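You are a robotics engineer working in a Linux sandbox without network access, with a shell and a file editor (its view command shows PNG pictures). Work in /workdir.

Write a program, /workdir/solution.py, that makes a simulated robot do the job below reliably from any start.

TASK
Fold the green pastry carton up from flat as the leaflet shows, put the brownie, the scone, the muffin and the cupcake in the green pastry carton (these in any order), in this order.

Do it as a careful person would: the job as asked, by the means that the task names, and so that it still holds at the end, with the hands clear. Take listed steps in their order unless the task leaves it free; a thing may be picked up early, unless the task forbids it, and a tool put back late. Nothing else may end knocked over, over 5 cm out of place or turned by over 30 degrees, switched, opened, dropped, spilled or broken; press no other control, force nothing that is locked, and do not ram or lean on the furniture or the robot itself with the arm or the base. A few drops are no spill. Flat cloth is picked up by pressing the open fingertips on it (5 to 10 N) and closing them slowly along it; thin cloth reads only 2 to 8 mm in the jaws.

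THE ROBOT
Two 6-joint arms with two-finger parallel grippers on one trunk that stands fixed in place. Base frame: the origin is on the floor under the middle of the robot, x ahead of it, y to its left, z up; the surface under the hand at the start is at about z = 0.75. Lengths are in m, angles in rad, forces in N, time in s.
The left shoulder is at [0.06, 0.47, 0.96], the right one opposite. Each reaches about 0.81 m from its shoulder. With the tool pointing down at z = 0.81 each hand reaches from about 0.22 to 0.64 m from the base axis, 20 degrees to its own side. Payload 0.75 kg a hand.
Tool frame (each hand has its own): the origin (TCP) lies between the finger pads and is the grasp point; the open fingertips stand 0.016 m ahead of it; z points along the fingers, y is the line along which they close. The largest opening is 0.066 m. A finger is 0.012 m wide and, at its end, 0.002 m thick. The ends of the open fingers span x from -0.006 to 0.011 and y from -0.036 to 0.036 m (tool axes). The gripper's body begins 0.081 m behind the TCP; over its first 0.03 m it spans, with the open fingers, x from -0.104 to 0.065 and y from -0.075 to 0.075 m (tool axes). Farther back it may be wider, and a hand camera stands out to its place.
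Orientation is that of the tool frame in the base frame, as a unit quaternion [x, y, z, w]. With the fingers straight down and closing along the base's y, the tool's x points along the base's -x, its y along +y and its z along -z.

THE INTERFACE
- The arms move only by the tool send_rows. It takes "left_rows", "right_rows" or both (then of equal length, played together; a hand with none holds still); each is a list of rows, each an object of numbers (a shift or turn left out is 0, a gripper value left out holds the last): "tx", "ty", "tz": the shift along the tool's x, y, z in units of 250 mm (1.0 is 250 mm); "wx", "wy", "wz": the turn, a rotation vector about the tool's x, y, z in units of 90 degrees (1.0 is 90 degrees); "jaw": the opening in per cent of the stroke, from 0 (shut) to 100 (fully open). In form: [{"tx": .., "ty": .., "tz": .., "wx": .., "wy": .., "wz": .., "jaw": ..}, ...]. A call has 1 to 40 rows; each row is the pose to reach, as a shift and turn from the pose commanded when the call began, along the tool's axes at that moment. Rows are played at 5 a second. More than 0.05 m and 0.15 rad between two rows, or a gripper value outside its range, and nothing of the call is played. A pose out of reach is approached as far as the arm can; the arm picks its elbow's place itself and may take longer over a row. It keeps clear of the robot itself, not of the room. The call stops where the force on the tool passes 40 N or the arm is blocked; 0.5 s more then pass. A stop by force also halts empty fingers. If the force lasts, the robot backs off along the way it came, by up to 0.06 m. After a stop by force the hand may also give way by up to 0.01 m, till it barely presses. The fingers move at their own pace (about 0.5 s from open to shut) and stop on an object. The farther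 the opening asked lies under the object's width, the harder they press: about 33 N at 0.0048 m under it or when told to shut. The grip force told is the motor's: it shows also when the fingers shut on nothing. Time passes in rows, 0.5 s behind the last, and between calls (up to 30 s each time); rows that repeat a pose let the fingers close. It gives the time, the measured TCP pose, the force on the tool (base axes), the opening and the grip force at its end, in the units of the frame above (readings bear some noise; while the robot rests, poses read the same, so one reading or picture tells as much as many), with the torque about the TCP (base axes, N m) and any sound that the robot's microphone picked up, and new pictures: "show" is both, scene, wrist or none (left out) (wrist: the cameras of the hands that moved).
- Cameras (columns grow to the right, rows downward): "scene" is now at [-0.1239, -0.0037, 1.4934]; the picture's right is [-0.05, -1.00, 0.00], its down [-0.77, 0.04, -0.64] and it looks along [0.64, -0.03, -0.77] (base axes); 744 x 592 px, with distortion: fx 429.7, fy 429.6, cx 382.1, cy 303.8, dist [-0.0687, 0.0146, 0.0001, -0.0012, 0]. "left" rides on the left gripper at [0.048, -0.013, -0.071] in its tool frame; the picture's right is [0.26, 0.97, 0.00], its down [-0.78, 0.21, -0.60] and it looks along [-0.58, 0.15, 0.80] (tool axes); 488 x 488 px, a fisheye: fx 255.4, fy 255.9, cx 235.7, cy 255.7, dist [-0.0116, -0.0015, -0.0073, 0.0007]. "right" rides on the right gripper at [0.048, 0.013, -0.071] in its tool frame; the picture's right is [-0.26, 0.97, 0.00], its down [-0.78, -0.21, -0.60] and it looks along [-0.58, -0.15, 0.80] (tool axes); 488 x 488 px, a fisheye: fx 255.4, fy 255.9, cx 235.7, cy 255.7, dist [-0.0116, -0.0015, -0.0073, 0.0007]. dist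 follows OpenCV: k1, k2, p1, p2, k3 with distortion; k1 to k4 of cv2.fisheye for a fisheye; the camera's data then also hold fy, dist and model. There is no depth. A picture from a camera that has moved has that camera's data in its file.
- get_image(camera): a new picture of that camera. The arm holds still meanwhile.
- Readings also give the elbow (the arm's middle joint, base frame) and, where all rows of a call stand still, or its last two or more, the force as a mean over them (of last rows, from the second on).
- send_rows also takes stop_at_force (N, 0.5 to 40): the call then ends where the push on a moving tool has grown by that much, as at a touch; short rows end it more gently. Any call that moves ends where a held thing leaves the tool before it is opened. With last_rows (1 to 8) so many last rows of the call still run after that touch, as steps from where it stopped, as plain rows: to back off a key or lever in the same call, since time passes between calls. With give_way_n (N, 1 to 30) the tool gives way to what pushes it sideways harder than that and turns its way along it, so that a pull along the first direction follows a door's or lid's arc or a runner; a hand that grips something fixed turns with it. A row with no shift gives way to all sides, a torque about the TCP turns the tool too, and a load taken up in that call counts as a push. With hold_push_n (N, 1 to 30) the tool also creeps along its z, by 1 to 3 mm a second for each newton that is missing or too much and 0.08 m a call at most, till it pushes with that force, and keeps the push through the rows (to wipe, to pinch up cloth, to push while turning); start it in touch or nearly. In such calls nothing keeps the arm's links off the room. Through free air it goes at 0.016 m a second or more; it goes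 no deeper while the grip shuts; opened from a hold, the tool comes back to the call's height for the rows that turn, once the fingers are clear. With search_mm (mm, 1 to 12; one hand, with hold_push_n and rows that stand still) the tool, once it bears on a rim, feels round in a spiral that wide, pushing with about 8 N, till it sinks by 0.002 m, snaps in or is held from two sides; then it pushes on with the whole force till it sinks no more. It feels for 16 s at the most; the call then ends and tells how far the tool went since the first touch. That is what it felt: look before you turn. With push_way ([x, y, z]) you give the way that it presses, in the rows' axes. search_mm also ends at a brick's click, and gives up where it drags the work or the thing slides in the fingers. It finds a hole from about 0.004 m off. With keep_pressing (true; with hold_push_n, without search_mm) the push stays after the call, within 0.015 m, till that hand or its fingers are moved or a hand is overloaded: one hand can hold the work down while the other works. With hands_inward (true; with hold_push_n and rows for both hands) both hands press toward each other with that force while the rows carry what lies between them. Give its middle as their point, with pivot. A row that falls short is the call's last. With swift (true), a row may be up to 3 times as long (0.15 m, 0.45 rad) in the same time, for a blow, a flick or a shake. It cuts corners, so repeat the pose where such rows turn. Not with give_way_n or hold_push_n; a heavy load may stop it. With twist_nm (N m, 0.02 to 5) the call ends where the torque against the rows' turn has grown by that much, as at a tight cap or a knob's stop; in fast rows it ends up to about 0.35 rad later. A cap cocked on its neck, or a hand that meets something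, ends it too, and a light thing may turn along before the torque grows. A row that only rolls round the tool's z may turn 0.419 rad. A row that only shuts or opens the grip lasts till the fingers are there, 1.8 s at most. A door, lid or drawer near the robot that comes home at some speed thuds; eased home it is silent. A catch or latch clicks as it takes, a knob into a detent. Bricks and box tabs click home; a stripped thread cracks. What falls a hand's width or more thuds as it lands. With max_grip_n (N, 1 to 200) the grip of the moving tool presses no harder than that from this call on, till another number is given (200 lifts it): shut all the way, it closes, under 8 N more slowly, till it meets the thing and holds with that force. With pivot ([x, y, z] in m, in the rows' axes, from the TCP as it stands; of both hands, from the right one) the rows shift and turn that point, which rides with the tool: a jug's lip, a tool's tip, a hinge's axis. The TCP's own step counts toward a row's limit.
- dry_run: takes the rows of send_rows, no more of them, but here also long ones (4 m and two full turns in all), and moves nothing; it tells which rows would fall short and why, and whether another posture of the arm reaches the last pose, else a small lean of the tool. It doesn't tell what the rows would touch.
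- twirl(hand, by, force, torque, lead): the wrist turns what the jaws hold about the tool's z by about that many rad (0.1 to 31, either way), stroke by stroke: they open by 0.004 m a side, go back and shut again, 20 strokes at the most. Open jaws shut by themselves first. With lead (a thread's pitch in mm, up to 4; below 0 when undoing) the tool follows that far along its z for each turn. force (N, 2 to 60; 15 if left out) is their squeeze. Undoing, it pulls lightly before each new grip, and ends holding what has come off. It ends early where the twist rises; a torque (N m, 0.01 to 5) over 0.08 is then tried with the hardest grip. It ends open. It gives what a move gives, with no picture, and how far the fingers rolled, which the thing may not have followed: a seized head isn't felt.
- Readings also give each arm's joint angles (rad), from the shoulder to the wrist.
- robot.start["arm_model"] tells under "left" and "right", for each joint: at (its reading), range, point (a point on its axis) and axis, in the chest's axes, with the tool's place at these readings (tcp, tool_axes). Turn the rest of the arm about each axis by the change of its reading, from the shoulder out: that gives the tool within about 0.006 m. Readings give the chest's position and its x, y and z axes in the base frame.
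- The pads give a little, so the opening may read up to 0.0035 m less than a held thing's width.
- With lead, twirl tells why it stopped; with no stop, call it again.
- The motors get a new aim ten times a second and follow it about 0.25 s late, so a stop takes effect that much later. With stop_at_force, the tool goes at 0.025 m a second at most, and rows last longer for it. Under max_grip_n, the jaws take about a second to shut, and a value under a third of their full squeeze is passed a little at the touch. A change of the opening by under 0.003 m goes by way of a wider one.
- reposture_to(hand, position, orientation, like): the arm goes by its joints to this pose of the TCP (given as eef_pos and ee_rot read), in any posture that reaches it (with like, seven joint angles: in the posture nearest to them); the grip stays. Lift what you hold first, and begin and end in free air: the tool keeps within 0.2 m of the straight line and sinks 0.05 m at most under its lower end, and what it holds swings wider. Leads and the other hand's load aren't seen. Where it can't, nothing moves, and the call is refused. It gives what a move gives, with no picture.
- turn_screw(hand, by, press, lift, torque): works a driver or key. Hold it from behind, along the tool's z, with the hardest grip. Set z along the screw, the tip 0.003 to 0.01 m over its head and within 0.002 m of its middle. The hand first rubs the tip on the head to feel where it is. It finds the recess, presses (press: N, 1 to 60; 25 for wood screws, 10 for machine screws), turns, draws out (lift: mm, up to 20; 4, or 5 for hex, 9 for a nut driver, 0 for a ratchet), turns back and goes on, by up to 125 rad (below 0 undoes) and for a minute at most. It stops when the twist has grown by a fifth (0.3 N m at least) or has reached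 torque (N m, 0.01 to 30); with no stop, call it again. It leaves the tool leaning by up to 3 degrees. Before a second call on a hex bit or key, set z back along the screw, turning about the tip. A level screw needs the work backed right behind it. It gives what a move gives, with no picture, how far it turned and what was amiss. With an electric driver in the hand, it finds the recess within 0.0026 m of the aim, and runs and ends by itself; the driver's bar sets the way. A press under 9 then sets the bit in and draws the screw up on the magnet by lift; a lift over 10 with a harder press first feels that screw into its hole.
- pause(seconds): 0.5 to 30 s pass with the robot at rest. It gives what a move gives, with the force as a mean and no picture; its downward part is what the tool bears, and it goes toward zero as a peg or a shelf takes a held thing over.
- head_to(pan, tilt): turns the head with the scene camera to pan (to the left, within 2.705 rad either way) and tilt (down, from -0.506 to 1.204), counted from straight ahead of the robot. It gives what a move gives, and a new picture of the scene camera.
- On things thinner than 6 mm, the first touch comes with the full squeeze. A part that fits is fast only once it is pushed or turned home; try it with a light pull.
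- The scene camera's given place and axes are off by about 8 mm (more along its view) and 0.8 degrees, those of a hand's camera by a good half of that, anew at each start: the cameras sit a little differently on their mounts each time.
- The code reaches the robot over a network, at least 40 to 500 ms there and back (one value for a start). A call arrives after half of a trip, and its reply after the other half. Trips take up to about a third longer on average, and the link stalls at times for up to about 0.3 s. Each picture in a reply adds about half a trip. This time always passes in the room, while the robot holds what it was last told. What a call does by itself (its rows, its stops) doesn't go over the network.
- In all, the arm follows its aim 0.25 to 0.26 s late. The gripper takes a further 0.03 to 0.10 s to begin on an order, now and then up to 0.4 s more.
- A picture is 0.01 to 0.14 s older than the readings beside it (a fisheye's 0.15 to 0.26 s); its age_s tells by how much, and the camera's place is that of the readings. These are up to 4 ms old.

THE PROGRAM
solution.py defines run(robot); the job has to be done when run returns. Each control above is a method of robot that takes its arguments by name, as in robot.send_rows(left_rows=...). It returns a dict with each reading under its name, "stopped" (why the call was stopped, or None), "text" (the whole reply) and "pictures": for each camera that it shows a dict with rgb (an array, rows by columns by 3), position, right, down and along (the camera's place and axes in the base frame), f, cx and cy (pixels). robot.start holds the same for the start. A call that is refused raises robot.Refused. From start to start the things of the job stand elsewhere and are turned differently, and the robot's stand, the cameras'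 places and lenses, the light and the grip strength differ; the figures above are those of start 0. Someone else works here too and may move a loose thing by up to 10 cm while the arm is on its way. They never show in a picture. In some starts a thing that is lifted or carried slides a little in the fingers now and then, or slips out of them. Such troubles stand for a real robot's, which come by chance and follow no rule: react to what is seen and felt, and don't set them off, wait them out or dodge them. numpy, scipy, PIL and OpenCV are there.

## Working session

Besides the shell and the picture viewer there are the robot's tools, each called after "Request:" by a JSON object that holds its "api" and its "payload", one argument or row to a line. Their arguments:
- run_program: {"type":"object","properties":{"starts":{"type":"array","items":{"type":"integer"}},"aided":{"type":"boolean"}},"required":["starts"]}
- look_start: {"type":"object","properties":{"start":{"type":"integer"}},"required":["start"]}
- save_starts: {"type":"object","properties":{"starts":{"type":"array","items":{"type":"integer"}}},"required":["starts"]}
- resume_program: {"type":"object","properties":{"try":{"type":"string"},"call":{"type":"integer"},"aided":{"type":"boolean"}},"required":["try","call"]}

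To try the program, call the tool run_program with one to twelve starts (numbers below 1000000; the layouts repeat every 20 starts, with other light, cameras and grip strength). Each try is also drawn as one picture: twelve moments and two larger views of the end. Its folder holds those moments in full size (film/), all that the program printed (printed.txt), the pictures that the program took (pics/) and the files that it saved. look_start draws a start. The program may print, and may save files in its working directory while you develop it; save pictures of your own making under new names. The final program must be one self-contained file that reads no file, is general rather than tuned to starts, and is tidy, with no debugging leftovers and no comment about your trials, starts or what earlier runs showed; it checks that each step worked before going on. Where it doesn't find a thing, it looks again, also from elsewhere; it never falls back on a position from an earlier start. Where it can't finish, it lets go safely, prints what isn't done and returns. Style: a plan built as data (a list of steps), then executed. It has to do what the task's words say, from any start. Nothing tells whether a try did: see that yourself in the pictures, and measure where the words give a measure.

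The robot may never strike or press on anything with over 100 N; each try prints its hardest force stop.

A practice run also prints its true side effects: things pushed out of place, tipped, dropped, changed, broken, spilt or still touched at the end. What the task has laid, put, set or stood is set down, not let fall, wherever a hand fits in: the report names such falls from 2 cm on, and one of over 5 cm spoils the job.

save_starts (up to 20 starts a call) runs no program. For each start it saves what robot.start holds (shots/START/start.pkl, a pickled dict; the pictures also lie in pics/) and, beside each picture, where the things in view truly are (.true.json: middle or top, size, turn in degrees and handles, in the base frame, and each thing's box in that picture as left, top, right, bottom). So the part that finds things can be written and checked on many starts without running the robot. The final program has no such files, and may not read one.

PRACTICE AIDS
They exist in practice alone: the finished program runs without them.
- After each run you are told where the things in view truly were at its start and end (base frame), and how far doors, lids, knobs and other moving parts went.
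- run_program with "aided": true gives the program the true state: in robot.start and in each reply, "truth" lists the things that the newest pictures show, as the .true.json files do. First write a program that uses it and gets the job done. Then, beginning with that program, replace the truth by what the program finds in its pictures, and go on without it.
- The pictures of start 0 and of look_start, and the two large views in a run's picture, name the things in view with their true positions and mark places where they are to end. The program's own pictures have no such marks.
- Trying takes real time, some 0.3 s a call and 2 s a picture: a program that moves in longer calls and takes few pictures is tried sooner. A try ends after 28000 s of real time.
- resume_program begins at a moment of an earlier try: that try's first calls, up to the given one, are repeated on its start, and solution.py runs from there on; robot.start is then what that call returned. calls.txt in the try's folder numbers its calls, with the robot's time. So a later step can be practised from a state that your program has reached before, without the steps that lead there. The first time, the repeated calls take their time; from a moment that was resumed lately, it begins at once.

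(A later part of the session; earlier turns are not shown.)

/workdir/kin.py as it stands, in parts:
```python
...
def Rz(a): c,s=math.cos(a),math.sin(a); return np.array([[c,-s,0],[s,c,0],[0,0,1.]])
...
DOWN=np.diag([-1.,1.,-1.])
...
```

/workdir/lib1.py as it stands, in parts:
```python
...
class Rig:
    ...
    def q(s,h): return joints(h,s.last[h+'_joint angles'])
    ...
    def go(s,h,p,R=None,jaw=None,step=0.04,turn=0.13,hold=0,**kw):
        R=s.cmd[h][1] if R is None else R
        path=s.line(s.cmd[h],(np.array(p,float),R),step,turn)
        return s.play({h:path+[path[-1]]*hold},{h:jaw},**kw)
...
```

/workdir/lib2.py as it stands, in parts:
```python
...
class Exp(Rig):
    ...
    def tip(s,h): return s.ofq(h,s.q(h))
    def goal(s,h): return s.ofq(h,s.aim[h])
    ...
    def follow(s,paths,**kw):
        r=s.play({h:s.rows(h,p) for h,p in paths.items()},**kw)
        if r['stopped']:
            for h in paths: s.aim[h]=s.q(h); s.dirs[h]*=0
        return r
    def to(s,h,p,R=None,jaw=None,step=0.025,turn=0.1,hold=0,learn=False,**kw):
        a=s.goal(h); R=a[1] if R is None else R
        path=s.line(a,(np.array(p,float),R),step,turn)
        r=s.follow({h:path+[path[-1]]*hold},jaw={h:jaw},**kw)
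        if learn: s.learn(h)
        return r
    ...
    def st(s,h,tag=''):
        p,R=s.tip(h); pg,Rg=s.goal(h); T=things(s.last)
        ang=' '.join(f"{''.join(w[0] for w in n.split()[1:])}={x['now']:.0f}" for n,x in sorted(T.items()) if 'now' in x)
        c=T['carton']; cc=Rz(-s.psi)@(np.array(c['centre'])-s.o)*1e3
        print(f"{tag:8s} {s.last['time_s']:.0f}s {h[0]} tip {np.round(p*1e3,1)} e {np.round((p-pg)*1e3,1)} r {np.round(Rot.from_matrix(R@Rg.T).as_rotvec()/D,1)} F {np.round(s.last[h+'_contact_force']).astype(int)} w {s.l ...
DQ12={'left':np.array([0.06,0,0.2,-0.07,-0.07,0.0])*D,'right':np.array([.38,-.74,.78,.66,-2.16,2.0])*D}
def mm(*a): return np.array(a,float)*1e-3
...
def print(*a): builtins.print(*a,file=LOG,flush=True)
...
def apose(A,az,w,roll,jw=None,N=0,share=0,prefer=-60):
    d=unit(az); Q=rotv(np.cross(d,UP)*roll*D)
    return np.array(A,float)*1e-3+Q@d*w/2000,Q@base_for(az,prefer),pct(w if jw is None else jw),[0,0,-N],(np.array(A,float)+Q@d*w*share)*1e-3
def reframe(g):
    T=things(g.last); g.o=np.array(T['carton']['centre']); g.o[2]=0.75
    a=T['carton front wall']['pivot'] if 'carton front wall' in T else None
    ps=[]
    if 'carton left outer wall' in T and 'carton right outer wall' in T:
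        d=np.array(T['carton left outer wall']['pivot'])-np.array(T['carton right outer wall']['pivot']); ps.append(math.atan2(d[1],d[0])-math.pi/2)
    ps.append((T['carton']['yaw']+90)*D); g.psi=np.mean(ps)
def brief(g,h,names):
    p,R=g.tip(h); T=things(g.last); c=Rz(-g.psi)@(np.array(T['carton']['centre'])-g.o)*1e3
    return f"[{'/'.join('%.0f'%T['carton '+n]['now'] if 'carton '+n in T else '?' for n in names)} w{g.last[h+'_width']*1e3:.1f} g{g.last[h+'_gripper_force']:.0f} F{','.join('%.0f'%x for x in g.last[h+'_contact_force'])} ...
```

View /workdir/v/a.png

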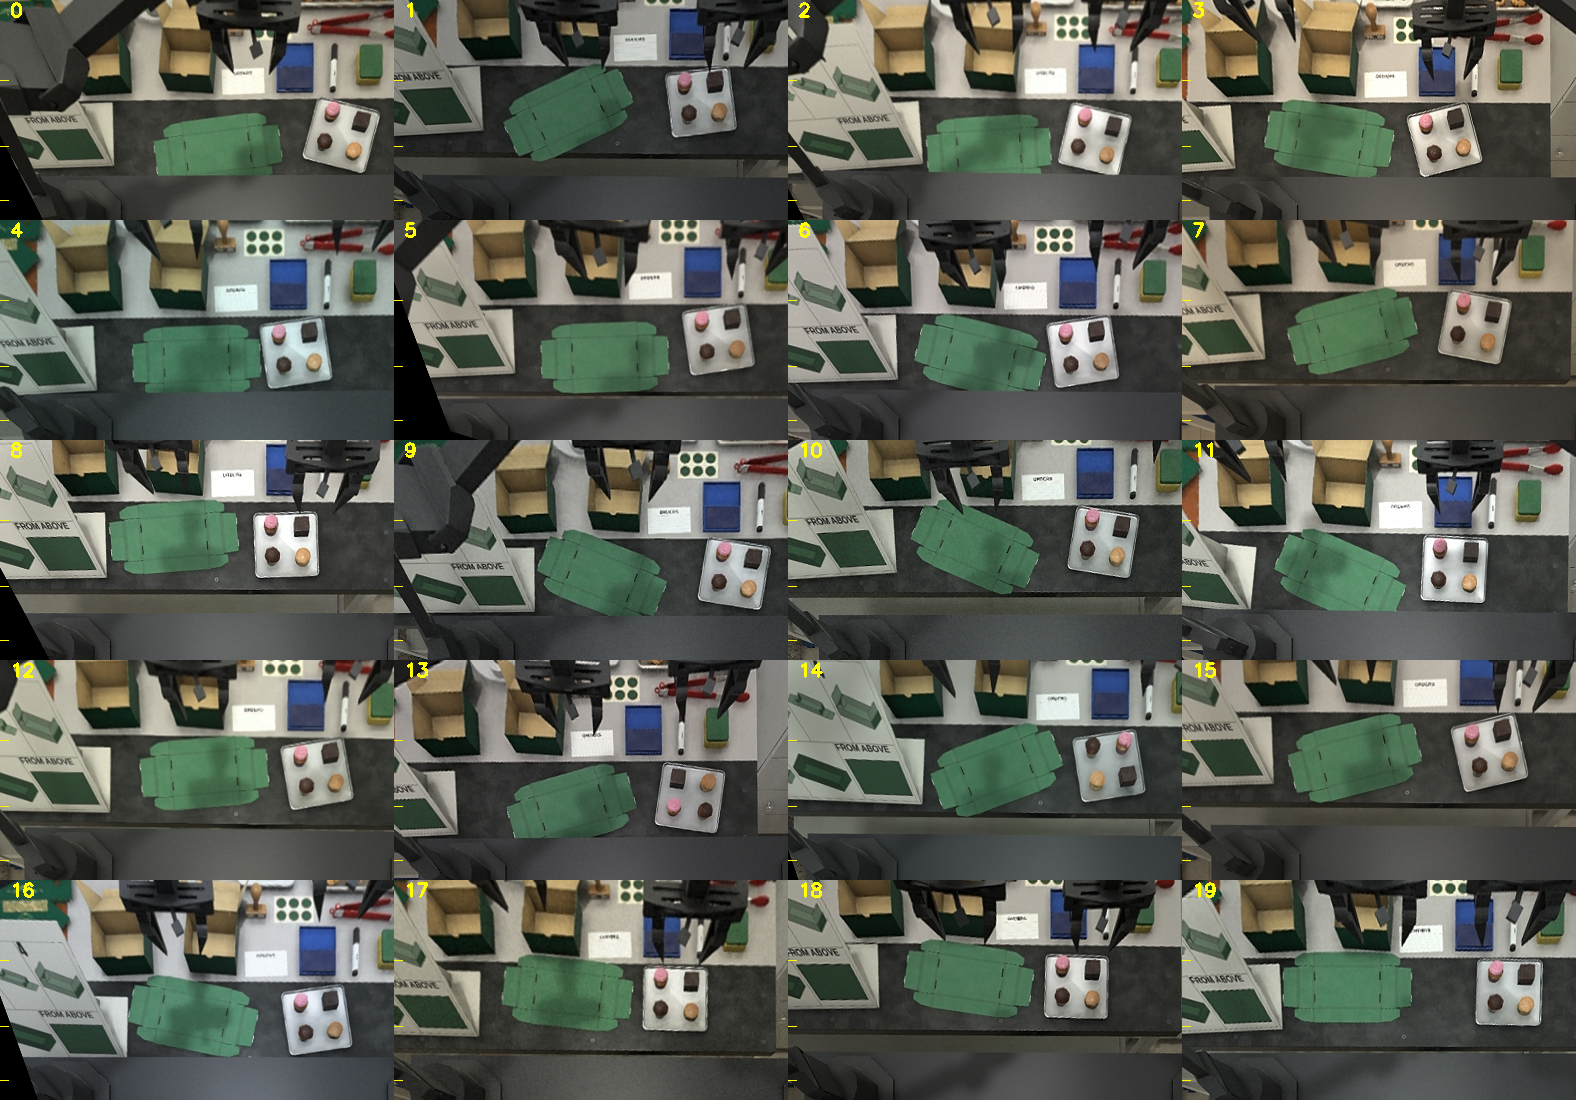

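```bash
cd /workdir && cat > e2.py <<'EOF'
def run(robot):
    g=Exp(robot,DQ12); g.psi=5.4*D; h='left'
    g.go('right',[0.33,-0.35,1.05],DOWN); g.aim['right']=g.q('right')
    B=Rz(-90*D)@DOWN
    g.to(h,mm(0,0,90),B,jaw=100,learn=True); g.to(h,mm(0,0,40),learn=True); g.to(h,mm(0,0,15),learn=True,show='both')
    def trial(a,az,name,F,N,r0,r,n,wait=4,keep=False):
        A=lambda z:(a[0],a[1],z)
        p,R,j=apose(A(12),az,64,r0)[:3]; g.to(h,p,R,jaw=j,step=0.03,learn=True,max_grip_n=200)
        p,R,j=apose(A(6),az,64,r0)[:3]; g.to(h,p,R,jaw=j,learn=True); out=[]
        g.follow({h:[apose(A(k),az,64,r0) for k in (3,1)]+[apose(A(0.5),az,64,r0,None,N*k,0.5) for k in (0.3,0.7,1,1)]})
        w=58
        g.follow({h:[apose(A(0.5),az,61,r0,0,N,0.5)]*wait+[apose(A(0.5),az,59,r0,0,N,k) for k in (0.33,0.17)]+[apose(A(0.5),az,w,r0+(7-r0)*(k/n)**1.5,0,N) for k in range(n+1)]},max_grip_n=F); out.append(brief(g,h,name))
        w=g.last['left_width']*1e3; ok=w>48; rr=7
        if ok and r>7:
            g.follow({h:[apose(A(0.5),az,w,k,0,N) for k in np.linspace(7,r,6)[1:]]}); out.append(brief(g,h,name)); rr=r; w=g.last['left_width']*1e3
        g.follow({h:[apose(A(0.5),az,w,rr,w+4,N)]+[apose(A(3),az,w+8,rr,min(66,w+12))]+[apose(A(25),az,w+8,rr,min(66,w+12))]*2}); out.append(brief(g,h,name))
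        print(f'{name[0]} F{F} N{N} r{r0}',' '.join(out)); reframe(g)
        return ok
    g.to(h,mm(0,150,40),DOWN,show='both')
    for F,N in ((3,12),(5,12),(7,14),(3,8),(5,16),(7,20)):
        trial((0,126),90,['left inner wall','left wall top','left outer wall'],F,N,-1.5,7,3)
    for F,N in ((3,12),(5,12),(7,14),(2,8)):
        trial((-77,93),90,['left front ear','front wall'],F,N,-1.5,7,3)
    g.to(h,mm(0,0,40),B,show='both')
    for k in range(8):
        if trial((-43,0),180,['front wall'],(10,9,8,11)[k%4],22,-1.5,25,2): break
    g.to(h,mm(-96,0,35),B,jaw=0,hold=2,learn=True,max_grip_n=200,show='both')
    for z in (25,20,17,14,12,10,8,6,4):
        g.to(h,mm(-96,0,z)); g.st(h,f'z{z}')
    p,R=g.goal(h); g.to(h,p+[0,0,0.08],show='both'); g.st(h,'up')
EOF
cat geo.py kin.py lib1.py lib2.py e2.py > solution.py
```

```text
(no output)
```

Request:
{"api": "run_program", "payload": {
  "starts": [12],
  "aided": true
}}

```text
start 12: the program ran to its end; ended at 152 s after 78 calls; force stops 0; side effects: none; picture: runs/017_start12/film.png
truly, at the start (base frame, m): green pastry carton middle [0.384, 0.145, 0.751], turned -85.0 degrees; brownie middle [0.436, -0.225, 0.767], turned -79.0 degrees; green pastry carton inside top [0.388, 0.146, 0.752], turned -85.0 degrees; scone middle [0.347, -0.241, 0.77], turned -69.0 degrees; muffin middle [0.331, -0.153, 0.776], turned -64.0 degrees; cupcake middle [0.419, -0.136, 0.78], turned -74.0 degrees; green pastry carton front wall middle [0.303, 0.138, 0.751], turned to 0.0 degrees (shut 90.0, open 0.0); steel platter middle [0.383, -0.189, 0.755], turned -79.0 degrees; green pastry carton right front ear middle [0.316, 0.014, 0.751], turned to 0.0 degrees (shut 90.0, open 0.0); green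 pastry carton right outer wall middle [0.396, 0.024, 0.751], turned to 0.0 degrees (shut 90.0, open 0.0); green pastry carton right wall top middle [0.398, 0.001, 0.751], turned to 0.0 degrees (shut 90.0, open 0.0); green pastry carton back wall middle [0.466, 0.153, 0.751], turned to -0.0 degrees (shut 90.0, open 0.0); green pastry carton right inner wall middle [0.4, -0.022, 0.751], turned to 0.0 degrees (shut 90.0, open 0.0); green pastry carton right back ear middle [0.476, 0.029, 0.751], turned to 0.0 degrees (shut 90.0, open 0.0); green pastry carton left front ear middle [0.292, 0.262, 0.751], turned to 0.0 degrees (shut 90.0, open 0.0); green pastry carton left outer wall middle [0.373, 0.267, 0.751], turned to 0.0 degrees (shut 90.0, open 0.0)
truly, at the end (base frame, m): green pastry carton middle [0.374, 0.155, 0.751], turned -85.0 degrees; brownie middle [0.436, -0.225, 0.767], turned -79.0 degrees; green pastry carton inside top [0.378, 0.156, 0.752], turned -85.0 degrees; scone middle [0.347, -0.241, 0.77], turned -69.0 degrees; muffin middle [0.331, -0.153, 0.776], turned -64.0 degrees; cupcake middle [0.419, -0.136, 0.78], turned -74.0 degrees; green pastry carton front wall middle [0.292, 0.149, 0.753], turned to 5.0 degrees (shut 90.0, open 0.0); green pastry carton left front ear middle [0.283, 0.273, 0.753], turned to 1.0 degrees (shut 90.0, open 0.0); green pastry carton right front ear middle [0.304, 0.024, 0.753], turned to 0.2 degrees (shut 90.0, open 0.0); green pastry carton left outer wall middle [0.364, 0.277, 0.751], turned to 0.2 degrees (shut 90.0, open 0.0); green pastry carton right outer wall middle [0.384, 0.034, 0.751], turned to 0.2 degrees (shut 90.0, open 0.0); green pastry carton left wall top middle [0.362, 0.3, 0.751], turned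 to 1.0 degrees (shut 90.0, open 0.0); green pastry carton back wall middle [0.456, 0.162, 0.751], turned to 0.3 degrees (shut 90.0, open 0.0); green pastry carton right wall top middle [0.386, 0.011, 0.751], turned to 0.0 degrees (shut 90.0, open 0.0); green pastry carton left inner wall middle [0.36, 0.323, 0.752], turned to 0.2 degrees (shut 90.0, open 0.0); green pastry carton right inner wall middle [0.388, -0.012, 0.751], turned to 0.0 degrees (shut 90.0, open 0.0)
truly, parts that move: green pastry carton front wall turns from 90 (shut) to 0 (open) degrees: 0 at the start, -0.1 to 13.6 on the way, 5 at the end; green pastry carton right front ear turns from 90 (shut) to 0 (open) degrees: 0 at the start, 0 to 0.2 on the way, 0.2 at the end; green pastry carton right outer wall turns from 90 (shut) to 0 (open) degrees: 0 at the start, 0 to 0.2 on the way, 0.2 at the end; green pastry carton right wall top turns from 90 (shut) to 0 (open) degrees: 0 at the start, 0 to 0 on the way, 0 at the end; green pastry carton back wall turns from 90 (shut) to 0 (open) degrees: -0 at the start, -0 to 0.3 on the way, 0.3 at the end; green pastry carton right inner wall turns from 90 (shut) to 0 (open) degrees: 0 at the start, 0 to 0 on the way, 0 at the end; green pastry carton right back ear turns from 90 (shut) to 0 (open) degrees: 0 at the start, 0 to 0 on the way, -0 at the end; green pastry carton left front ear turns from 90 (shut) to 0 (open) degrees: 0 at the start, 0 to 11.1 on the way, 1 at the end
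```

```bash
cd /workdir && cut -c1-190 $(ls -d runs/* | tail -1)/log.txt
```

```text
left inner wall F3 N12 r-1.5 [6/7/-0 w62.3 g1 F-9,6,20 c0,1] [0/1/-0 w66.0 g0 F-2,0,-6 c1,-1]
left inner wall F5 N12 r-1.5 [7/7/-0 w60.8 g3 F-5,6,19 c0,1] [0/1/-0 w65.7 g0 F-2,-1,-6 c0,1]
left inner wall F7 N14 r-1.5 [7/7/-0 w61.7 g6 F-9,6,21 c0,2] [0/1/-0 w65.7 g0 F-0,-1,-6 c0,2]
left inner wall F3 N8 r-1.5 [7/7/-0 w61.4 g3 F-10,8,20 c0,1] [0/1/-0 w66.0 g0 F-1,0,-7 c0,1]
left inner wall F5 N16 r-1.5 [7/7/-0 w60.5 g5 F-6,7,23 c0,1] [0/1/-0 w65.7 g0 F-1,-2,-6 c0,1]
left inner wall F7 N20 r-1.5 [7/7/-0 w60.5 g6 F-8,7,28 c-1,1] [0/1/-0 w66.0 g0 F-1,-0,-7 c-1,1]
left front ear F3 N12 r-1.5 [10/-0 w60.1 g2 F-8,5,20 c1,-0] [1/-0 w66.0 g0 F-2,0,-6 c1,-1]
left front ear F5 N12 r-1.5 [11/0 w61.4 g4 F-6,7,18 c0,2] [1/0 w65.4 g0 F-3,1,-5 c0,2]
left front ear F7 N14 r-1.5 [11/-0 w61.1 g6 F-6,6,22 c0,0] [1/-0 w66.0 g0 F-1,0,-6 c-1,0]
left front ear F2 N8 r-1.5 [11/-0 w61.7 g2 F-7,7,16 c1,1] [1/-0 w66.0 g0 F-2,1,-7 c1,1]
front wall F10 N22 r-1.5 [1 w33.2 g3 F3,2,18 c-5,1] [1 w45.3 g0 F-2,1,-5 c-8,2]
front wall F9 N22 r-1.5 [14 w58.6 g8 F-8,6,26 c0,0] [5 w34.7 g0 F-4,-1,22 c-1,1] [5 w46.8 g0 F2,-1,-6 c-3,2]
z25      140s l tip [-95.5  -0.1  25.4] e [ 0.5 -0.1  0.4] r [-0.2 -0.2  0.3] F [ 2 -1  4] w 0.0 g 16 | c [0 0 1] 0 t0 bw=0 fw=5 lfe=1 liw=0 low=0 lwt=1 rfe=0 riw=0 row=0 rwt=0
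z20      142s l tip [-96.   -0.7  20.8] e [ 0.  -0.7  0.8] r [-0.2 -0.2  0.2] F [ 2 -1  3] w 0.0 g 16 | c [0 0 1] 0 t0 bw=0 fw=5 lfe=1 liw=0 low=0 lwt=1 rfe=0 riw=0 row=0 rwt=0
z17      143s l tip [-95.7  -1.3  18.1] e [ 0.3 -1.3  1.1] r [-0.3 -0.2  0.2] F [ 1 -1  4] w 0.0 g 16 | c [0 0 1] 0 t0 bw=0 fw=5 lfe=1 liw=0 low=0 lwt=1 rfe=0 riw=0 row=0 rwt=0
z14      144s l tip [-95.9  -1.   15.9] e [ 0.1 -1.   1.9] r [-0.2 -0.2  0.2] F [ 3 -1  3] w 0.0 g 17 | c [0 0 1] 0 t0 bw=0 fw=5 lfe=1 liw=0 low=0 lwt=1 rfe=0 riw=0 row=0 rwt=0
z12      145s l tip [-96.1  -0.5  13.6] e [-0.1 -0.5  1.6] r [-0.3 -0.2  0.2] F [ 1 -2  3] w 0.0 g 17 | c [0 0 1] 0 t0 bw=0 fw=5 lfe=1 liw=0 low=0 lwt=1 rfe=0 riw=0 row=0 rwt=0
z10      146s l tip [-96.5   0.1  10.1] e [-0.5  0.1  0.1] r [-0.1 -0.1  0.2] F [0 0 4] w 0.0 g 16 | c [0 0 1] 0 t0 bw=0 fw=5 lfe=1 liw=0 low=0 lwt=1 rfe=0 riw=0 row=0 rwt=0
z8       148s l tip [-96.3  -0.3   9. ] e [-0.3 -0.3  1. ] r [-0.2 -0.2  0.2] F [ 1 -1  4] w 0.0 g 16 | c [0 0 1] 0 t0 bw=0 fw=5 lfe=1 liw=0 low=0 lwt=1 rfe=0 riw=0 row=0 rwt=0
z6       149s l tip [-96.2   0.2   6.6] e [-0.2  0.2  0.6] r [-0.1 -0.2  0.2] F [ 2 -2  3] w 0.0 g 16 | c [0 0 1] 0 t0 bw=0 fw=5 lfe=1 liw=0 low=0 lwt=1 rfe=0 riw=0 row=0 rwt=0
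z4       150s l tip [-96.2   0.1   5.1] e [-0.2  0.1  1.1] r [-0.1 -0.2  0.2] F [ 2 -2  3] w 0.0 g 16 | c [0 0 1] 0 t0 bw=0 fw=5 lfe=1 liw=0 low=0 lwt=1 rfe=0 riw=0 row=0 rwt=0
up       152s l tip [-96.7   1.9  82.3] e [-0.7  1.9 -1.7] r [ 0.4 -0.1  0.2] F [ 0  2 -6] w 0.0 g 17 | c [0 0 1] 0 t0 bw=0 fw=5 lfe=1 liw=0 low=0 lwt=1 rfe=0 riw=0 row=0 rwt=0
```

```bash
cd /workdir
cat > e2.py <<'EOF'
def run(robot):
    g=Exp(robot,DQ12); g.psi=5.4*D; h='left'
    g.go('right',[0.33,-0.35,1.05],DOWN); g.aim['right']=g.q('right')
    B=Rz(-90*D)@DOWN
    g.to(h,mm(0,0,90),B,jaw=100,learn=True); g.to(h,mm(0,0,40),learn=True); g.to(h,mm(0,0,15),learn=True,show='both')
    def trial(a,az,name,F,N,r0,r,n,wait=4):
        A=lambda z:(a[0],a[1],z)
        p,R,j=apose(A(12),az,64,r0)[:3]; g.to(h,p,R,jaw=j,step=0.03,learn=True,max_grip_n=200)
        p,R,j=apose(A(6),az,64,r0)[:3]; g.to(h,p,R,jaw=j,learn=True); out=[]
        g.follow({h:[apose(A(k),az,64,r0) for k in (3,1)]+[apose(A(0.5),az,64,r0,None,N*k,0.5) for k in (0.3,0.7,1,1)]})
        w=58
        g.follow({h:[apose(A(0.5),az,61,r0,0,N,0.5)]*wait+[apose(A(0.5),az,59,r0,0,N,k) for k in (0.33,0.17)]+[apose(A(0.5),az,w,r0+(8-r0)*(k/n)**1.5,0,N) for k in range(n+1)]},max_grip_n=F); out.append(brief(g,h,name))
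        w=g.last['left_width']*1e3; ok=w>48; rr=8
        if ok and r>8:
          for r1 in (20,r):
            g.follow({h:[apose(A(0.5),az,w,k,0,N) for k in np.linspace(rr,r1,6)[1:]]},show='wrist'); out.append(brief(g,h,name)); rr=r1; w=g.last['left_width']*1e3
        g.follow({h:[apose(A(0.5),az,w,rr,w+4,N)]+[apose(A(3),az,min(66,w+8),rr,min(66,w+12))]+[apose(A(25),az,min(66,w+8),rr,min(66,w+12))]*2}); out.append(brief(g,h,name))
        print(f'{name[0]} {a} F{F} N{N}',' '.join(out)); reframe(g)
        return ok
    for v,F in ((106,10),(109,10),(113,10),(106,13),(109,7),(109,13)):
        trial((-42,v),180,['front wall','left front ear'],F,20,-1.5,8,3)
        trial((42,v),0,['back wall','left back ear'],F,20,-1.5,8,3)
    trial((-42,108),180,['front wall','left front ear'],10,20,-1.5,35,3)
    g.to(h,mm(0,108,60),B)
    trial((42,108),0,['back wall','left back ear'],12,22,-1.5,35,3)
    g.to(h,mm(0,108,60),B); g.to(h,mm(-92,0,50),B,jaw=0,hold=2,learn=True,max_grip_n=200,show='both')
    for z in (30,25,21,18,15,12,9,6):
        g.to(h,mm(-92,0,z)); print(z,np.round(g.tip(h)[0]*1e3,1),brief(g,h,['front wall']))
    p,R=g.goal(h); g.to(h,p+[0,0,0.08],show='both'); g.st(h,'up')
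EOF
cat geo.py kin.py lib1.py lib2.py e2.py > solution.py
```

```text
(no output)
```

Request:
{"api": "run_program", "payload": {
  "starts": [12],
  "aided": true
}}

```text
start 12: the program ran to its end; ended at 178 s after 86 calls; force stops 0; side effects: none; picture: runs/018_start12/film.png
truly, at the start (base frame, m): green pastry carton middle [0.384, 0.145, 0.751], turned -85.0 degrees; brownie middle [0.436, -0.225, 0.767], turned -79.0 degrees; green pastry carton inside top [0.388, 0.146, 0.752], turned -85.0 degrees; scone middle [0.347, -0.241, 0.77], turned -69.0 degrees; muffin middle [0.331, -0.153, 0.776], turned -64.0 degrees; cupcake middle [0.419, -0.136, 0.78], turned -74.0 degrees; green pastry carton front wall middle [0.303, 0.138, 0.751], turned to 0.0 degrees (shut 90.0, open 0.0); steel platter middle [0.383, -0.189, 0.755], turned -79.0 degrees; green pastry carton right front ear middle [0.316, 0.014, 0.751], turned to 0.0 degrees (shut 90.0, open 0.0); green pastry carton right outer wall middle [0.396, 0.024, 0.751], turned to 0.0 degrees (shut 90.0, open 0.0); green pastry carton right wall top middle [0.398, 0.001, 0.751], turned to 0.0 degrees (shut 90.0, open 0.0); green pastry carton back wall middle [0.466, 0.153, 0.751], turned to -0.0 degrees (shut 90.0, open 0.0); green pastry carton right inner wall middle [0.4, -0.022, 0.751], turned to 0.0 degrees (shut 90.0, open 0.0); green pastry carton right back ear middle [0.476, 0.029, 0.751], turned to 0.0 degrees (shut 90.0, open 0.0); green pastry carton left front ear middle [0.292, 0.262, 0.751], turned to 0.0 degrees (shut 90.0, open 0.0); green pastry carton left outer wall middle [0.373, 0.267, 0.751], turned to 0.0 degrees (shut 90.0, open 0.0)
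truly, at the end (base frame, m): green pastry carton middle [0.368, 0.144, 0.751], turned -82.0 degrees; brownie middle [0.436, -0.225, 0.767], turned -79.0 degrees; green pastry carton inside top [0.372, 0.145, 0.752], turned -82.0 degrees; scone middle [0.347, -0.241, 0.77], turned -69.0 degrees; muffin middle [0.331, -0.153, 0.776], turned -64.0 degrees; cupcake middle [0.419, -0.136, 0.78], turned -74.0 degrees; green pastry carton front wall middle [0.287, 0.133, 0.751], turned to 0.6 degrees (shut 90.0, open 0.0); green pastry carton left front ear middle [0.272, 0.257, 0.752], turned to 0.8 degrees (shut 90.0, open 0.0); green pastry carton right front ear middle [0.305, 0.01, 0.751], turned to -0.0 degrees (shut 90.0, open 0.0); green pastry carton left outer wall middle [0.352, 0.265, 0.751], turned to -0.0 degrees (shut 90.0, open 0.0); green pastry carton right outer wall middle [0.384, 0.023, 0.751], turned to 0.0 degrees (shut 90.0, open 0.0); green pastry carton left wall top middle [0.349, 0.288, 0.751], turned to 1.0 degrees (shut 90.0, open 0.0); green pastry carton back wall middle [0.45, 0.155, 0.751], turned to 0.5 degrees (shut 90.0, open 0.0); green pastry carton right wall top middle [0.387, 0.0, 0.751], turned to -0.0 degrees (shut 90.0, open 0.0); green pastry carton left inner wall middle [0.346, 0.311, 0.751], turned to -0.0 degrees (shut 90.0, open 0.0); green pastry carton right inner wall middle [0.39, -0.023, 0.751], turned to 0.0 degrees (shut 90.0, open 0.0)
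truly, parts that move: green pastry carton front wall turns from 90 (shut) to 0 (open) degrees: 0 at the start, 0 to 11.4 on the way, 0.6 at the end; green pastry carton right front ear turns from 90 (shut) to 0 (open) degrees: 0 at the start, 0 to 0 on the way, -0 at the end; green pastry carton right outer wall turns from 90 (shut) to 0 (open) degrees: 0 at the start, 0 to 0 on the way, 0 at the end; green pastry carton right wall top turns from 90 (shut) to 0 (open) degrees: 0 at the start, 0 to 0 on the way, -0 at the end; green pastry carton back wall turns from 90 (shut) to 0 (open) degrees: -0 at the start, -0 to 10.6 on the way, 0.5 at the end; green pastry carton right inner wall turns from 90 (shut) to 0 (open) degrees: 0 at the start, 0 to 0 on the way, 0 at the end; green pastry carton right back ear turns from 90 (shut) to 0 (open) degrees: 0 at the start, 0 to 0.1 on the way, 0 at the end; green pastry carton left front ear turns from 90 (shut) to 0 (open) degrees: 0 at the start, 0 to 13.2 on the way, 0.8 at the end
```

```bash
cd /workdir && cut -c1-220 $(ls -d runs/* | tail -1)/log.txt
```

```text
front wall (-42, 106) F10 N20 [1/0 w28.8 g2 F4,3,17 c-4,0] [1/1 w41.2 g0 F-1,1,-5 c-5,-2]
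back wall (42, 106) F10 N20 [1/1 w33.2 g1 F1,-1,15 c1,-0] [1/1 w45.3 g0 F-0,-0,-6 c-4,0]
front wall (-42, 109) F10 N20 [11/13 w54.9 g9 F-8,2,24 c0,0] [0/1 w66.0 g0 F1,-0,-6 c3,1]
back wall (42, 109) F10 N20 [11/14 w56.1 g9 F5,-2,17 c0,0] [0/1 w66.0 g0 F-1,-1,-6 c-4,-2]
front wall (-42, 113) F10 N20 [10/13 w58.0 g9 F-7,3,24 c-1,0] [0/0 w66.0 g0 F1,1,-6 c4,-0]
back wall (42, 113) F10 N20 [0/0 w36.3 g2 F-1,-0,21 c4,-0] [0/0 w48.7 g0 F-2,1,-6 c-0,-1]
front wall (-42, 106) F13 N20 [0/0 w24.8 g1 F2,0,16 c-7,2] [0/1 w36.3 g0 F-1,0,-6 c-4,2]
back wall (42, 106) F13 N20 [10/13 w54.6 g12 F8,-2,16 c2,-0] [0/1 w66.0 g0 F-2,0,-6 c-5,-0]
front wall (-42, 109) F7 N20 [0/0 w43.1 g2 F1,2,18 c0,0] [0/1 w54.9 g0 F2,-1,-6 c1,-0]
back wall (42, 109) F7 N20 [0/0 w34.7 g1 F0,-1,18 c0,0] [0/0 w47.1 g0 F-1,-0,-6 c-3,0]
front wall (-42, 109) F13 N20 [11/13 w56.4 g12 F-6,3,23 c-2,0] [0/0 w66.0 g0 F1,1,-6 c5,-1]
back wall (42, 109) F13 N20 [0/0 w29.1 g1 F0,-1,17 c4,1] [0/0 w40.9 g0 F-2,0,-6 c-2,2]
front wall (-42, 108) F10 N20 [1/1 w41.8 g0 F3,2,21 c-1,0] [1/1 w53.3 g0 F-1,1,-6 c-2,0]
back wall (42, 108) F12 N22 [0/0 w0.0 g10 F-2,-2,18 c16,-1] [0/0 w12.1 g0 F-1,-0,-6 c0,0]
30 [-91.7  -2.4  31.1] [1 w0.0 g16 F1,-1,2 c0,0]
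25 [-91.8  -3.   25.5] [1 w0.0 g16 F-0,-2,4 c0,0]
21 [-91.9  -2.8  22.2] [1 w0.0 g16 F-0,-2,3 c0,0]
18 [-92.2  -2.1  19.8] [1 w0.0 g16 F0,-1,3 c0,0]
15 [-92.3  -2.4  16.2] [1 w0.0 g17 F1,-1,3 c0,0]
12 [-92.2  -2.5  13.4] [1 w0.0 g17 F-0,0,4 c0,0]
9 [-92.1  -2.8  10.6] [1 w0.0 g17 F1,-1,3 c0,0]
6 [-92.6  -1.8   6.6] [1 w0.0 g17 F1,-1,3 c0,0]
up       178s l tip [-92.7   0.1  86.1] e [-0.7  0.1  0.1] r [ 0.3 -0.2  0.2] F [-2  1 -5] w 0.0 g 16 | c [0 0 1] 0 t0 bw=0 fw=1 lfe=1 liw=-0 low=-0 lwt=1 rfe=-0 riw=0 row=0 rwt=-0
```

```bash
cd /workdir
cat > e2.py <<'EOF'
def run(robot):
    g=Exp(robot,DQ12); g.psi=5.4*D; h='left'
    g.go('right',[0.33,-0.35,1.05],DOWN); g.aim['right']=g.q('right')
    g.to(h,mm(0,140,90),DOWN,jaw=100,learn=True); g.to(h,mm(0,140,40),learn=True,show='both')
    def trial(a,az,name,F,N,r0,rolls,up=12):
        A=lambda z:(a[0],a[1],z)
        p,R,j=apose(A(up+10),az,65,r0)[:3]; g.to(h,p,R,jaw=j,step=0.03,learn=True,max_grip_n=200)
        p,R,j=apose(A(up),az,65,r0)[:3]; g.to(h,p,R,jaw=j,learn=True); out=[]
        g.follow({h:[apose(A(k),az,65,r0) for k in (up/2,3,1)]+[apose(A(0.5),az,65,r0,None,N*k,0.5) for k in (0.3,0.7,1,1)]})
        g.follow({h:[apose(A(0.5),az,63,r0,0,N,0.5)]*4+[apose(A(0.5),az,62,r0,0,N,k) for k in (0.33,0.17,0)]},max_grip_n=F); out.append(brief(g,h,name))
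        rr=r0
        for r1 in rolls:
            w=g.last['left_width']*1e3
            g.follow({h:[apose(A(0.5),az,w,k,0,N) for k in np.linspace(rr,r1,5)[1:]]}); out.append(brief(g,h,name)); rr=r1
        g.last=robot.send_rows(left_rows=[{}],show='both'); w=g.last['left_width']*1e3
        g.follow({h:[apose(A(0.5),az,w,k,0,N) for k in np.linspace(rr,rr-12,3)[1:]]}); rr-=12
        g.follow({h:[apose(A(0.5),az,k,rr,k,N) for k in np.linspace(w,66,4)[1:]]+[apose(A(z),az,66,rr) for z in (5,25,40)]},show='both'); out.append(brief(g,h,name))
        print(f'{name[0]} {a} F{F} N{N}',' '.join(out)); reframe(g)
    nm=['left inner wall','left wall top','left outer wall']
    trial((0,125),90,nm,3,14,-1.5,(10,20,30,40))
    trial((0,124),90,nm,5,14,-1.5,(10,20,30,40),25)
    for v in (180,160):
        g.to(h,mm(0,v,50),DOWN,jaw=0,hold=2,learn=True,max_grip_n=200)
        out=[]
        for z in ((35,25,21,17,13,9,5) if v==180 else (20,14,11,9,7,5,3)):
            g.to(h,mm(0,v,z)); out.append(f"z{g.tip(h)[0][2]*1e3:.0f}"+brief(g,h,nm))
        print(v,' '.join(out))
    p,R=g.goal(h); g.to(h,p+[0,0,0.08],show='both'); g.st(h,'up')
EOF
cat geo.py kin.py lib1.py lib2.py e2.py > solution.py
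```

```text
(no output)
```

Request:
{"api": "run_program", "payload": {
  "starts": [12],
  "aided": true
}}

```text
start 12: the program ran to its end; ended at 74 s after 42 calls; force stops 0; side effects: none; picture: runs/019_start12/film.png
truly, at the start (base frame, m): green pastry carton middle [0.384, 0.145, 0.751], turned -85.0 degrees; brownie middle [0.436, -0.225, 0.767], turned -79.0 degrees; green pastry carton inside top [0.388, 0.146, 0.752], turned -85.0 degrees; scone middle [0.347, -0.241, 0.77], turned -69.0 degrees; muffin middle [0.331, -0.153, 0.776], turned -64.0 degrees; cupcake middle [0.419, -0.136, 0.78], turned -74.0 degrees; green pastry carton front wall middle [0.303, 0.138, 0.751], turned to 0.0 degrees (shut 90.0, open 0.0); steel platter middle [0.383, -0.189, 0.755], turned -79.0 degrees; green pastry carton right front ear middle [0.316, 0.014, 0.751], turned to 0.0 degrees (shut 90.0, open 0.0); green pastry carton right outer wall middle [0.396, 0.024, 0.751], turned to 0.0 degrees (shut 90.0, open 0.0); green pastry carton right wall top middle [0.398, 0.001, 0.751], turned to 0.0 degrees (shut 90.0, open 0.0); green pastry carton back wall middle [0.466, 0.153, 0.751], turned to -0.0 degrees (shut 90.0, open 0.0); green pastry carton right inner wall middle [0.4, -0.022, 0.751], turned to 0.0 degrees (shut 90.0, open 0.0); green pastry carton right back ear middle [0.476, 0.029, 0.751], turned to 0.0 degrees (shut 90.0, open 0.0); green pastry carton left front ear middle [0.292, 0.262, 0.751], turned to 0.0 degrees (shut 90.0, open 0.0); green pastry carton left outer wall middle [0.373, 0.267, 0.751], turned to 0.0 degrees (shut 90.0, open 0.0)
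truly, at the end (base frame, m): green pastry carton middle [0.387, 0.141, 0.751], turned -83.0 degrees; brownie middle [0.436, -0.225, 0.767], turned -79.0 degrees; green pastry carton inside top [0.391, 0.141, 0.752], turned -83.0 degrees; scone middle [0.347, -0.241, 0.77], turned -69.0 degrees; muffin middle [0.331, -0.153, 0.776], turned -64.0 degrees; cupcake middle [0.419, -0.136, 0.78], turned -74.0 degrees; green pastry carton left inner wall middle [0.368, 0.306, 0.759], turned to 24.7 degrees (shut 90.0, open 0.0); green pastry carton left wall top middle [0.37, 0.285, 0.751], turned to -1.5 degrees (shut 90.0, open 0.0); green pastry carton left outer wall middle [0.373, 0.262, 0.751], turned to -0.5 degrees (shut 90.0, open 0.0); green pastry carton left back ear middle [0.453, 0.274, 0.752], turned to 0.2 degrees (shut 90.0, open 0.0); green pastry carton left front ear middle [0.293, 0.255, 0.752], turned to 0.1 degrees (shut 90.0, open 0.0); green pastry carton back wall middle [0.469, 0.15, 0.751], turned to 0.3 degrees (shut 90.0, open 0.0); green pastry carton front wall middle [0.306, 0.131, 0.751], turned to 0.1 degrees (shut 90.0, open 0.0); open cake box middle [0.574, 0.41, 0.784], turned -87.0 degrees; open cake box middle [0.578, 0.155, 0.784], turned -94.0 degrees; green pastry carton right outer wall middle [0.402, 0.02, 0.751], turned to 0.2 degrees (shut 90.0, open 0.0)
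truly, parts that move: green pastry carton front wall turns from 90 (shut) to 0 (open) degrees: 0 at the start, 0 to 0.1 on the way, 0.1 at the end; green pastry carton right front ear turns from 90 (shut) to 0 (open) degrees: 0 at the start, 0 to 0 on the way, 0 at the end; green pastry carton right outer wall turns from 90 (shut) to 0 (open) degrees: 0 at the start, 0 to 0.2 on the way, 0.2 at the end; green pastry carton right wall top turns from 90 (shut) to 0 (open) degrees: 0 at the start, 0 to 0 on the way, 0 at the end; green pastry carton back wall turns from 90 (shut) to 0 (open) degrees: -0 at the start, -0 to 0.3 on the way, 0.3 at the end; green pastry carton right inner wall turns from 90 (shut) to 0 (open) degrees: 0 at the start, 0 to 0 on the way, 0 at the end; green pastry carton right back ear turns from 90 (shut) to 0 (open) degrees: 0 at the start, 0 to 0 on the way, 0 at the end; green pastry carton left front ear turns from 90 (shut) to 0 (open) degrees: 0 at the start, 0 to 0.2 on the way, 0.1 at the end
```

```bash
cd /workdir && cat $(ls -d runs/* | tail -1)/log.txt; ls $(ls -d runs/* | tail -1)/pics | grep png | tr '\n' ' '
```

```text
left inner wall (0, 125) F3 N14 [-0/1/-0 w62.3 g3 F-6,2,20 c0,2] [0/1/-0 w48.7 g1 F-3,2,14 c0,3] [0/1/-0 w15.8 g0 F-3,2,9 c0,12] [0/1/-0 w0.0 g11 F-8,14,23 c2,13] [0/1/-0 w0.0 g11 F-10,18,31 c5,9] [0/1/0 w66.0 g0 F1,0,-5 c3,-6]
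left inner wall (0, 124) F5 N14 [1/1/-0 w62.6 g6 F-5,4,19 c0,2] [9/9/-0 w61.7 g4 F-7,6,19 c0,2] [19/14/-0 w60.1 g4 F-5,6,20 c0,1] [40/8/-0 w57.0 g6 F-4,10,21 c0,1] [63/1/-0 w52.7 g4 F-5,12,24 c0,1] [32/1/-0 w66.0 g0 F-1,1,-5 c2,-1]
180 z36[32/1/-0 w0.0 g16 F1,-2,3 c0,0] z25[32/1/-0 w0.0 g16 F2,-2,3 c0,0] z20[29/-0/-0 w0.0 g15 F-0,-1,4 c-0,-1] z17[26/-1/-0 w0.0 g16 F1,-2,4 c-0,-1] z13[22/-2/-0 w0.0 g15 F1,-1,4 c-0,-1] z9[18/-3/-1 w0.0 g15 F0,-0,4 c-0,-1] z6[14/-4/-2 w0.0 g16 F2,-2,4 c-0,-1]
160 z22[25/-1/-0 w0.0 g16 F3,-1,4 c-2,1] z16[25/-1/-0 w0.0 g16 F3,0,4 c-2,1] z13[25/-1/-0 w0.0 g15 F1,0,3 c-2,1] z11[25/-1/-0 w0.0 g16 F1,-0,4 c-2,1] z9[25/-1/-0 w0.0 g16 F2,-1,3 c-2,1] z6[25/-1/-0 w0.0 g16 F2,0,3 c-2,1] z5[24/-1/-0 w0.0 g15 F3,-0,4 c-2,1]
up       73s l tip [ -1.6 158.3  81.2] e [-1.6 -1.7 -1.8] r [0.2 0.2 0. ] F [-2  0 -5] w 0.0 g 16 | c [-3  3  1] 1 t0 bw=0 fw=0 lbe=0 lfe=0 liw=25 low=-0 lwt=-2 row=0
000_left.png 000_right.png 000_scene.png 003_left.png 003_scene.png 014_left.png 014_scene.png 016_left.png 016_scene.png 027_left.png 027_scene.png 029_left.png 029_scene.png 049_left.png 049_scene.png 
```

```bash
cd /workdir
cat > e2.py <<'EOF'
def run(robot):
    g=Exp(robot,DQ12); g.psi=5.4*D; h='left'
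    g.go('right',[0.33,-0.35,1.05],DOWN); g.aim['right']=g.q('right')
    B=Rz(-90*D)@DOWN
    g.to(h,mm(0,0,90),B,jaw=100,learn=True); g.to(h,mm(0,0,40),learn=True); g.to(h,mm(0,0,15),learn=True,show='both')
    def trial(a,az,name,F,N,r0,n=3,wait=4):
        A=lambda z:(a[0],a[1],z)
        p,R,j=apose(A(12),az,64,r0)[:3]; g.to(h,p,R,jaw=j,step=0.03,learn=True,max_grip_n=200)
        p,R,j=apose(A(6),az,64,r0)[:3]; g.to(h,p,R,jaw=j,learn=True); out=[]
        g.follow({h:[apose(A(k),az,64,r0) for k in (3,1)]+[apose(A(0.5),az,64,r0,None,N*k,0.5) for k in (0.3,0.7,1,1)]})
        w=59
        g.follow({h:[apose(A(0.5),az,62,r0,0,N,0.5)]*wait+[apose(A(0.5),az,60,r0,0,N,k) for k in (0.33,0.17)]+[apose(A(0.5),az,w,r0+(7-r0)*(k/n)**1.5,0,N) for k in range(n+1)]},max_grip_n=F); out.append(brief(g,h,name))
        w=g.last['left_width']*1e3; rr=7
        g.follow({h:[apose(A(0.5),az,w,rr,w+4,N)]+[apose(A(3),az,w,rr,w+4)]+[apose(A(15),az,w,rr,w+4)]*2})
        reframe(g); return out[0]
    for F,N,r0 in ((2,8,-1.5),(3,8,-1.5),(3,12,-1.5),(4,10,-1.5),(5,12,-1.5),(3,8,-0.7),(4,12,-0.7),(3,8,-2.3),(4,12,-2.3)):
        print(F,N,r0,trial((-42,0),180,['front wall'],F,N,r0),trial((42,0),0,['back wall'],F,N,r0))
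    for F,N,r0 in ((3,12,-1.5),(5,12,-1.5),(7,20,-1.5),(10,20,-1.5)):
        print('ear',F,N,r0,trial((-39,126),180,['left front ear','front wall'],F,N,r0),trial((39,126),0,['left back ear','back wall'],F,N,r0))
    p,R=g.goal(h); g.to(h,p+[0,0,0.08],show='both')
EOF
cat geo.py kin.py lib1.py lib2.py e2.py > solution.py
```

```text
(no output)
```

Request:
{"api": "run_program", "payload": {
  "starts": [12],
  "aided": true
}}

```text
start 12: the program ran to its end; ended at 289 s after 135 calls; force stops 0; side effects: none; picture: runs/020_start12/film.png
truly, at the start (base frame, m): green pastry carton middle [0.384, 0.145, 0.751], turned -85.0 degrees; brownie middle [0.436, -0.225, 0.767], turned -79.0 degrees; green pastry carton inside top [0.388, 0.146, 0.752], turned -85.0 degrees; scone middle [0.347, -0.241, 0.77], turned -69.0 degrees; muffin middle [0.331, -0.153, 0.776], turned -64.0 degrees; cupcake middle [0.419, -0.136, 0.78], turned -74.0 degrees; green pastry carton front wall middle [0.303, 0.138, 0.751], turned to 0.0 degrees (shut 90.0, open 0.0); steel platter middle [0.383, -0.189, 0.755], turned -79.0 degrees; green pastry carton right front ear middle [0.316, 0.014, 0.751], turned to 0.0 degrees (shut 90.0, open 0.0); green pastry carton right outer wall middle [0.396, 0.024, 0.751], turned to 0.0 degrees (shut 90.0, open 0.0); green pastry carton right wall top middle [0.398, 0.001, 0.751], turned to 0.0 degrees (shut 90.0, open 0.0); green pastry carton back wall middle [0.466, 0.153, 0.751], turned to -0.0 degrees (shut 90.0, open 0.0); green pastry carton right inner wall middle [0.4, -0.022, 0.751], turned to 0.0 degrees (shut 90.0, open 0.0); green pastry carton right back ear middle [0.476, 0.029, 0.751], turned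 to 0.0 degrees (shut 90.0, open 0.0); green pastry carton left front ear middle [0.292, 0.262, 0.751], turned to 0.0 degrees (shut 90.0, open 0.0); green pastry carton left outer wall middle [0.373, 0.267, 0.751], turned to 0.0 degrees (shut 90.0, open 0.0)
truly, at the end (base frame, m): green pastry carton middle [0.371, 0.137, 0.751], turned -84.0 degrees; brownie middle [0.436, -0.225, 0.767], turned -79.0 degrees; green pastry carton inside top [0.374, 0.137, 0.752], turned -84.0 degrees; scone middle [0.347, -0.241, 0.77], turned -69.0 degrees; muffin middle [0.331, -0.153, 0.776], turned -64.0 degrees; cupcake middle [0.419, -0.136, 0.78], turned -74.0 degrees; green pastry carton left back ear middle [0.438, 0.269, 0.751], turned to 0.5 degrees (shut 90.0, open 0.0); green pastry carton left outer wall middle [0.358, 0.258, 0.751], turned to -0.0 degrees (shut 90.0, open 0.0); green pastry carton left wall top middle [0.355, 0.282, 0.751], turned to 1.4 degrees (shut 90.0, open 0.0); green pastry carton left inner wall middle [0.353, 0.304, 0.752], turned to -0.0 degrees (shut 90.0, open 0.0); green pastry carton back wall middle [0.452, 0.145, 0.751], turned to 0.0 degrees (shut 90.0, open 0.0); green pastry carton left front ear middle [0.277, 0.253, 0.752], turned to 1.1 degrees (shut 90.0, open 0.0); open cake box middle [0.588, 0.154, 0.784], turned -93.0 degrees; open cake box middle [0.574, 0.41, 0.784], turned -87.0 degrees; green pastry carton front wall middle [0.289, 0.129, 0.751], turned to 0.1 degrees (shut 90.0, open 0.0); green pastry carton right back ear middle [0.464, 0.021, 0.751], turned to -0.0 degrees (shut 90.0, open 0.0)
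truly, parts that move: green pastry carton front wall turns from 90 (shut) to 0 (open) degrees: 0 at the start, 0 to 11.3 on the way, 0.1 at the end; green pastry carton right front ear turns from 90 (shut) to 0 (open) degrees: 0 at the start, 0 to 0.2 on the way, 0.2 at the end; green pastry carton right outer wall turns from 90 (shut) to 0 (open) degrees: 0 at the start, 0 to 0.2 on the way, 0.1 at the end; green pastry carton right wall top turns from 90 (shut) to 0 (open) degrees: 0 at the start, 0 to 0 on the way, -0 at the end; green pastry carton back wall turns from 90 (shut) to 0 (open) degrees: -0 at the start, -0 to 9.1 on the way, 0 at the end; green pastry carton right inner wall turns from 90 (shut) to 0 (open) degrees: 0 at the start, 0 to 0 on the way, -0 at the end; green pastry carton right back ear turns from 90 (shut) to 0 (open) degrees: 0 at the start, 0 to 0 on the way, -0 at the end; green pastry carton left front ear turns from 90 (shut) to 0 (open) degrees: 0 at the start, 0 to 10.7 on the way, 1.1 at the end
```

```bash
cd /workdir && cat $(ls -d runs/* | tail -1)/log.txt
```

```text
2 8 -1.5 [0 w46.8 g0 F-3,6,10 c-1,0] [0 w45.9 g1 F4,-4,7 c3,-0]
3 8 -1.5 [0 w49.0 g1 F2,1,14 c-1,-1] [1 w42.8 g0 F6,-5,7 c1,1]
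3 12 -1.5 [0 w41.8 g0 F-1,4,14 c-1,0] [0 w44.3 g1 F3,-2,14 c0,0]
4 10 -1.5 [0 w39.4 g0 F-1,4,13 c-1,0] [1 w29.5 g1 F2,-2,6 c4,-1]
5 12 -1.5 [11 w56.4 g6 F-8,7,19 c0,0] [0 w41.5 g0 F2,-2,11 c0,0]
3 8 -0.7 [0 w45.0 g0 F-5,5,9 c-1,-1] [0 w42.2 g2 F-2,0,13 c2,-0]
4 12 -0.7 [0 w43.7 g1 F-2,3,12 c-2,0] [0 w43.7 g1 F2,-1,12 c2,-1]
3 8 -2.3 [0 w48.0 g0 F-5,4,10 c0,0] [1 w38.1 g0 F5,-3,4 c1,-1]
4 12 -2.3 [0 w41.8 g0 F-3,3,12 c-1,0] [0 w40.9 g1 F3,-2,10 c1,-0]
ear 3 12 -1.5 [11/5 w57.7 g2 F-7,4,19 c0,0] [0/1 w47.4 g0 F2,1,10 c2,-0]
ear 5 12 -1.5 [9/6 w57.7 g6 F-7,3,20 c0,0] [11/5 w57.3 g4 F6,-0,11 c2,-0]
ear 7 20 -1.5 [10/6 w59.8 g6 F-7,4,25 c-1,-1] [10/6 w58.0 g6 F6,-2,17 c0,0]
ear 10 20 -1.5 [9/8 w60.1 g9 F-8,5,27 c-1,0] [10/9 w56.7 g9 F8,-4,15 c-1,1]
```

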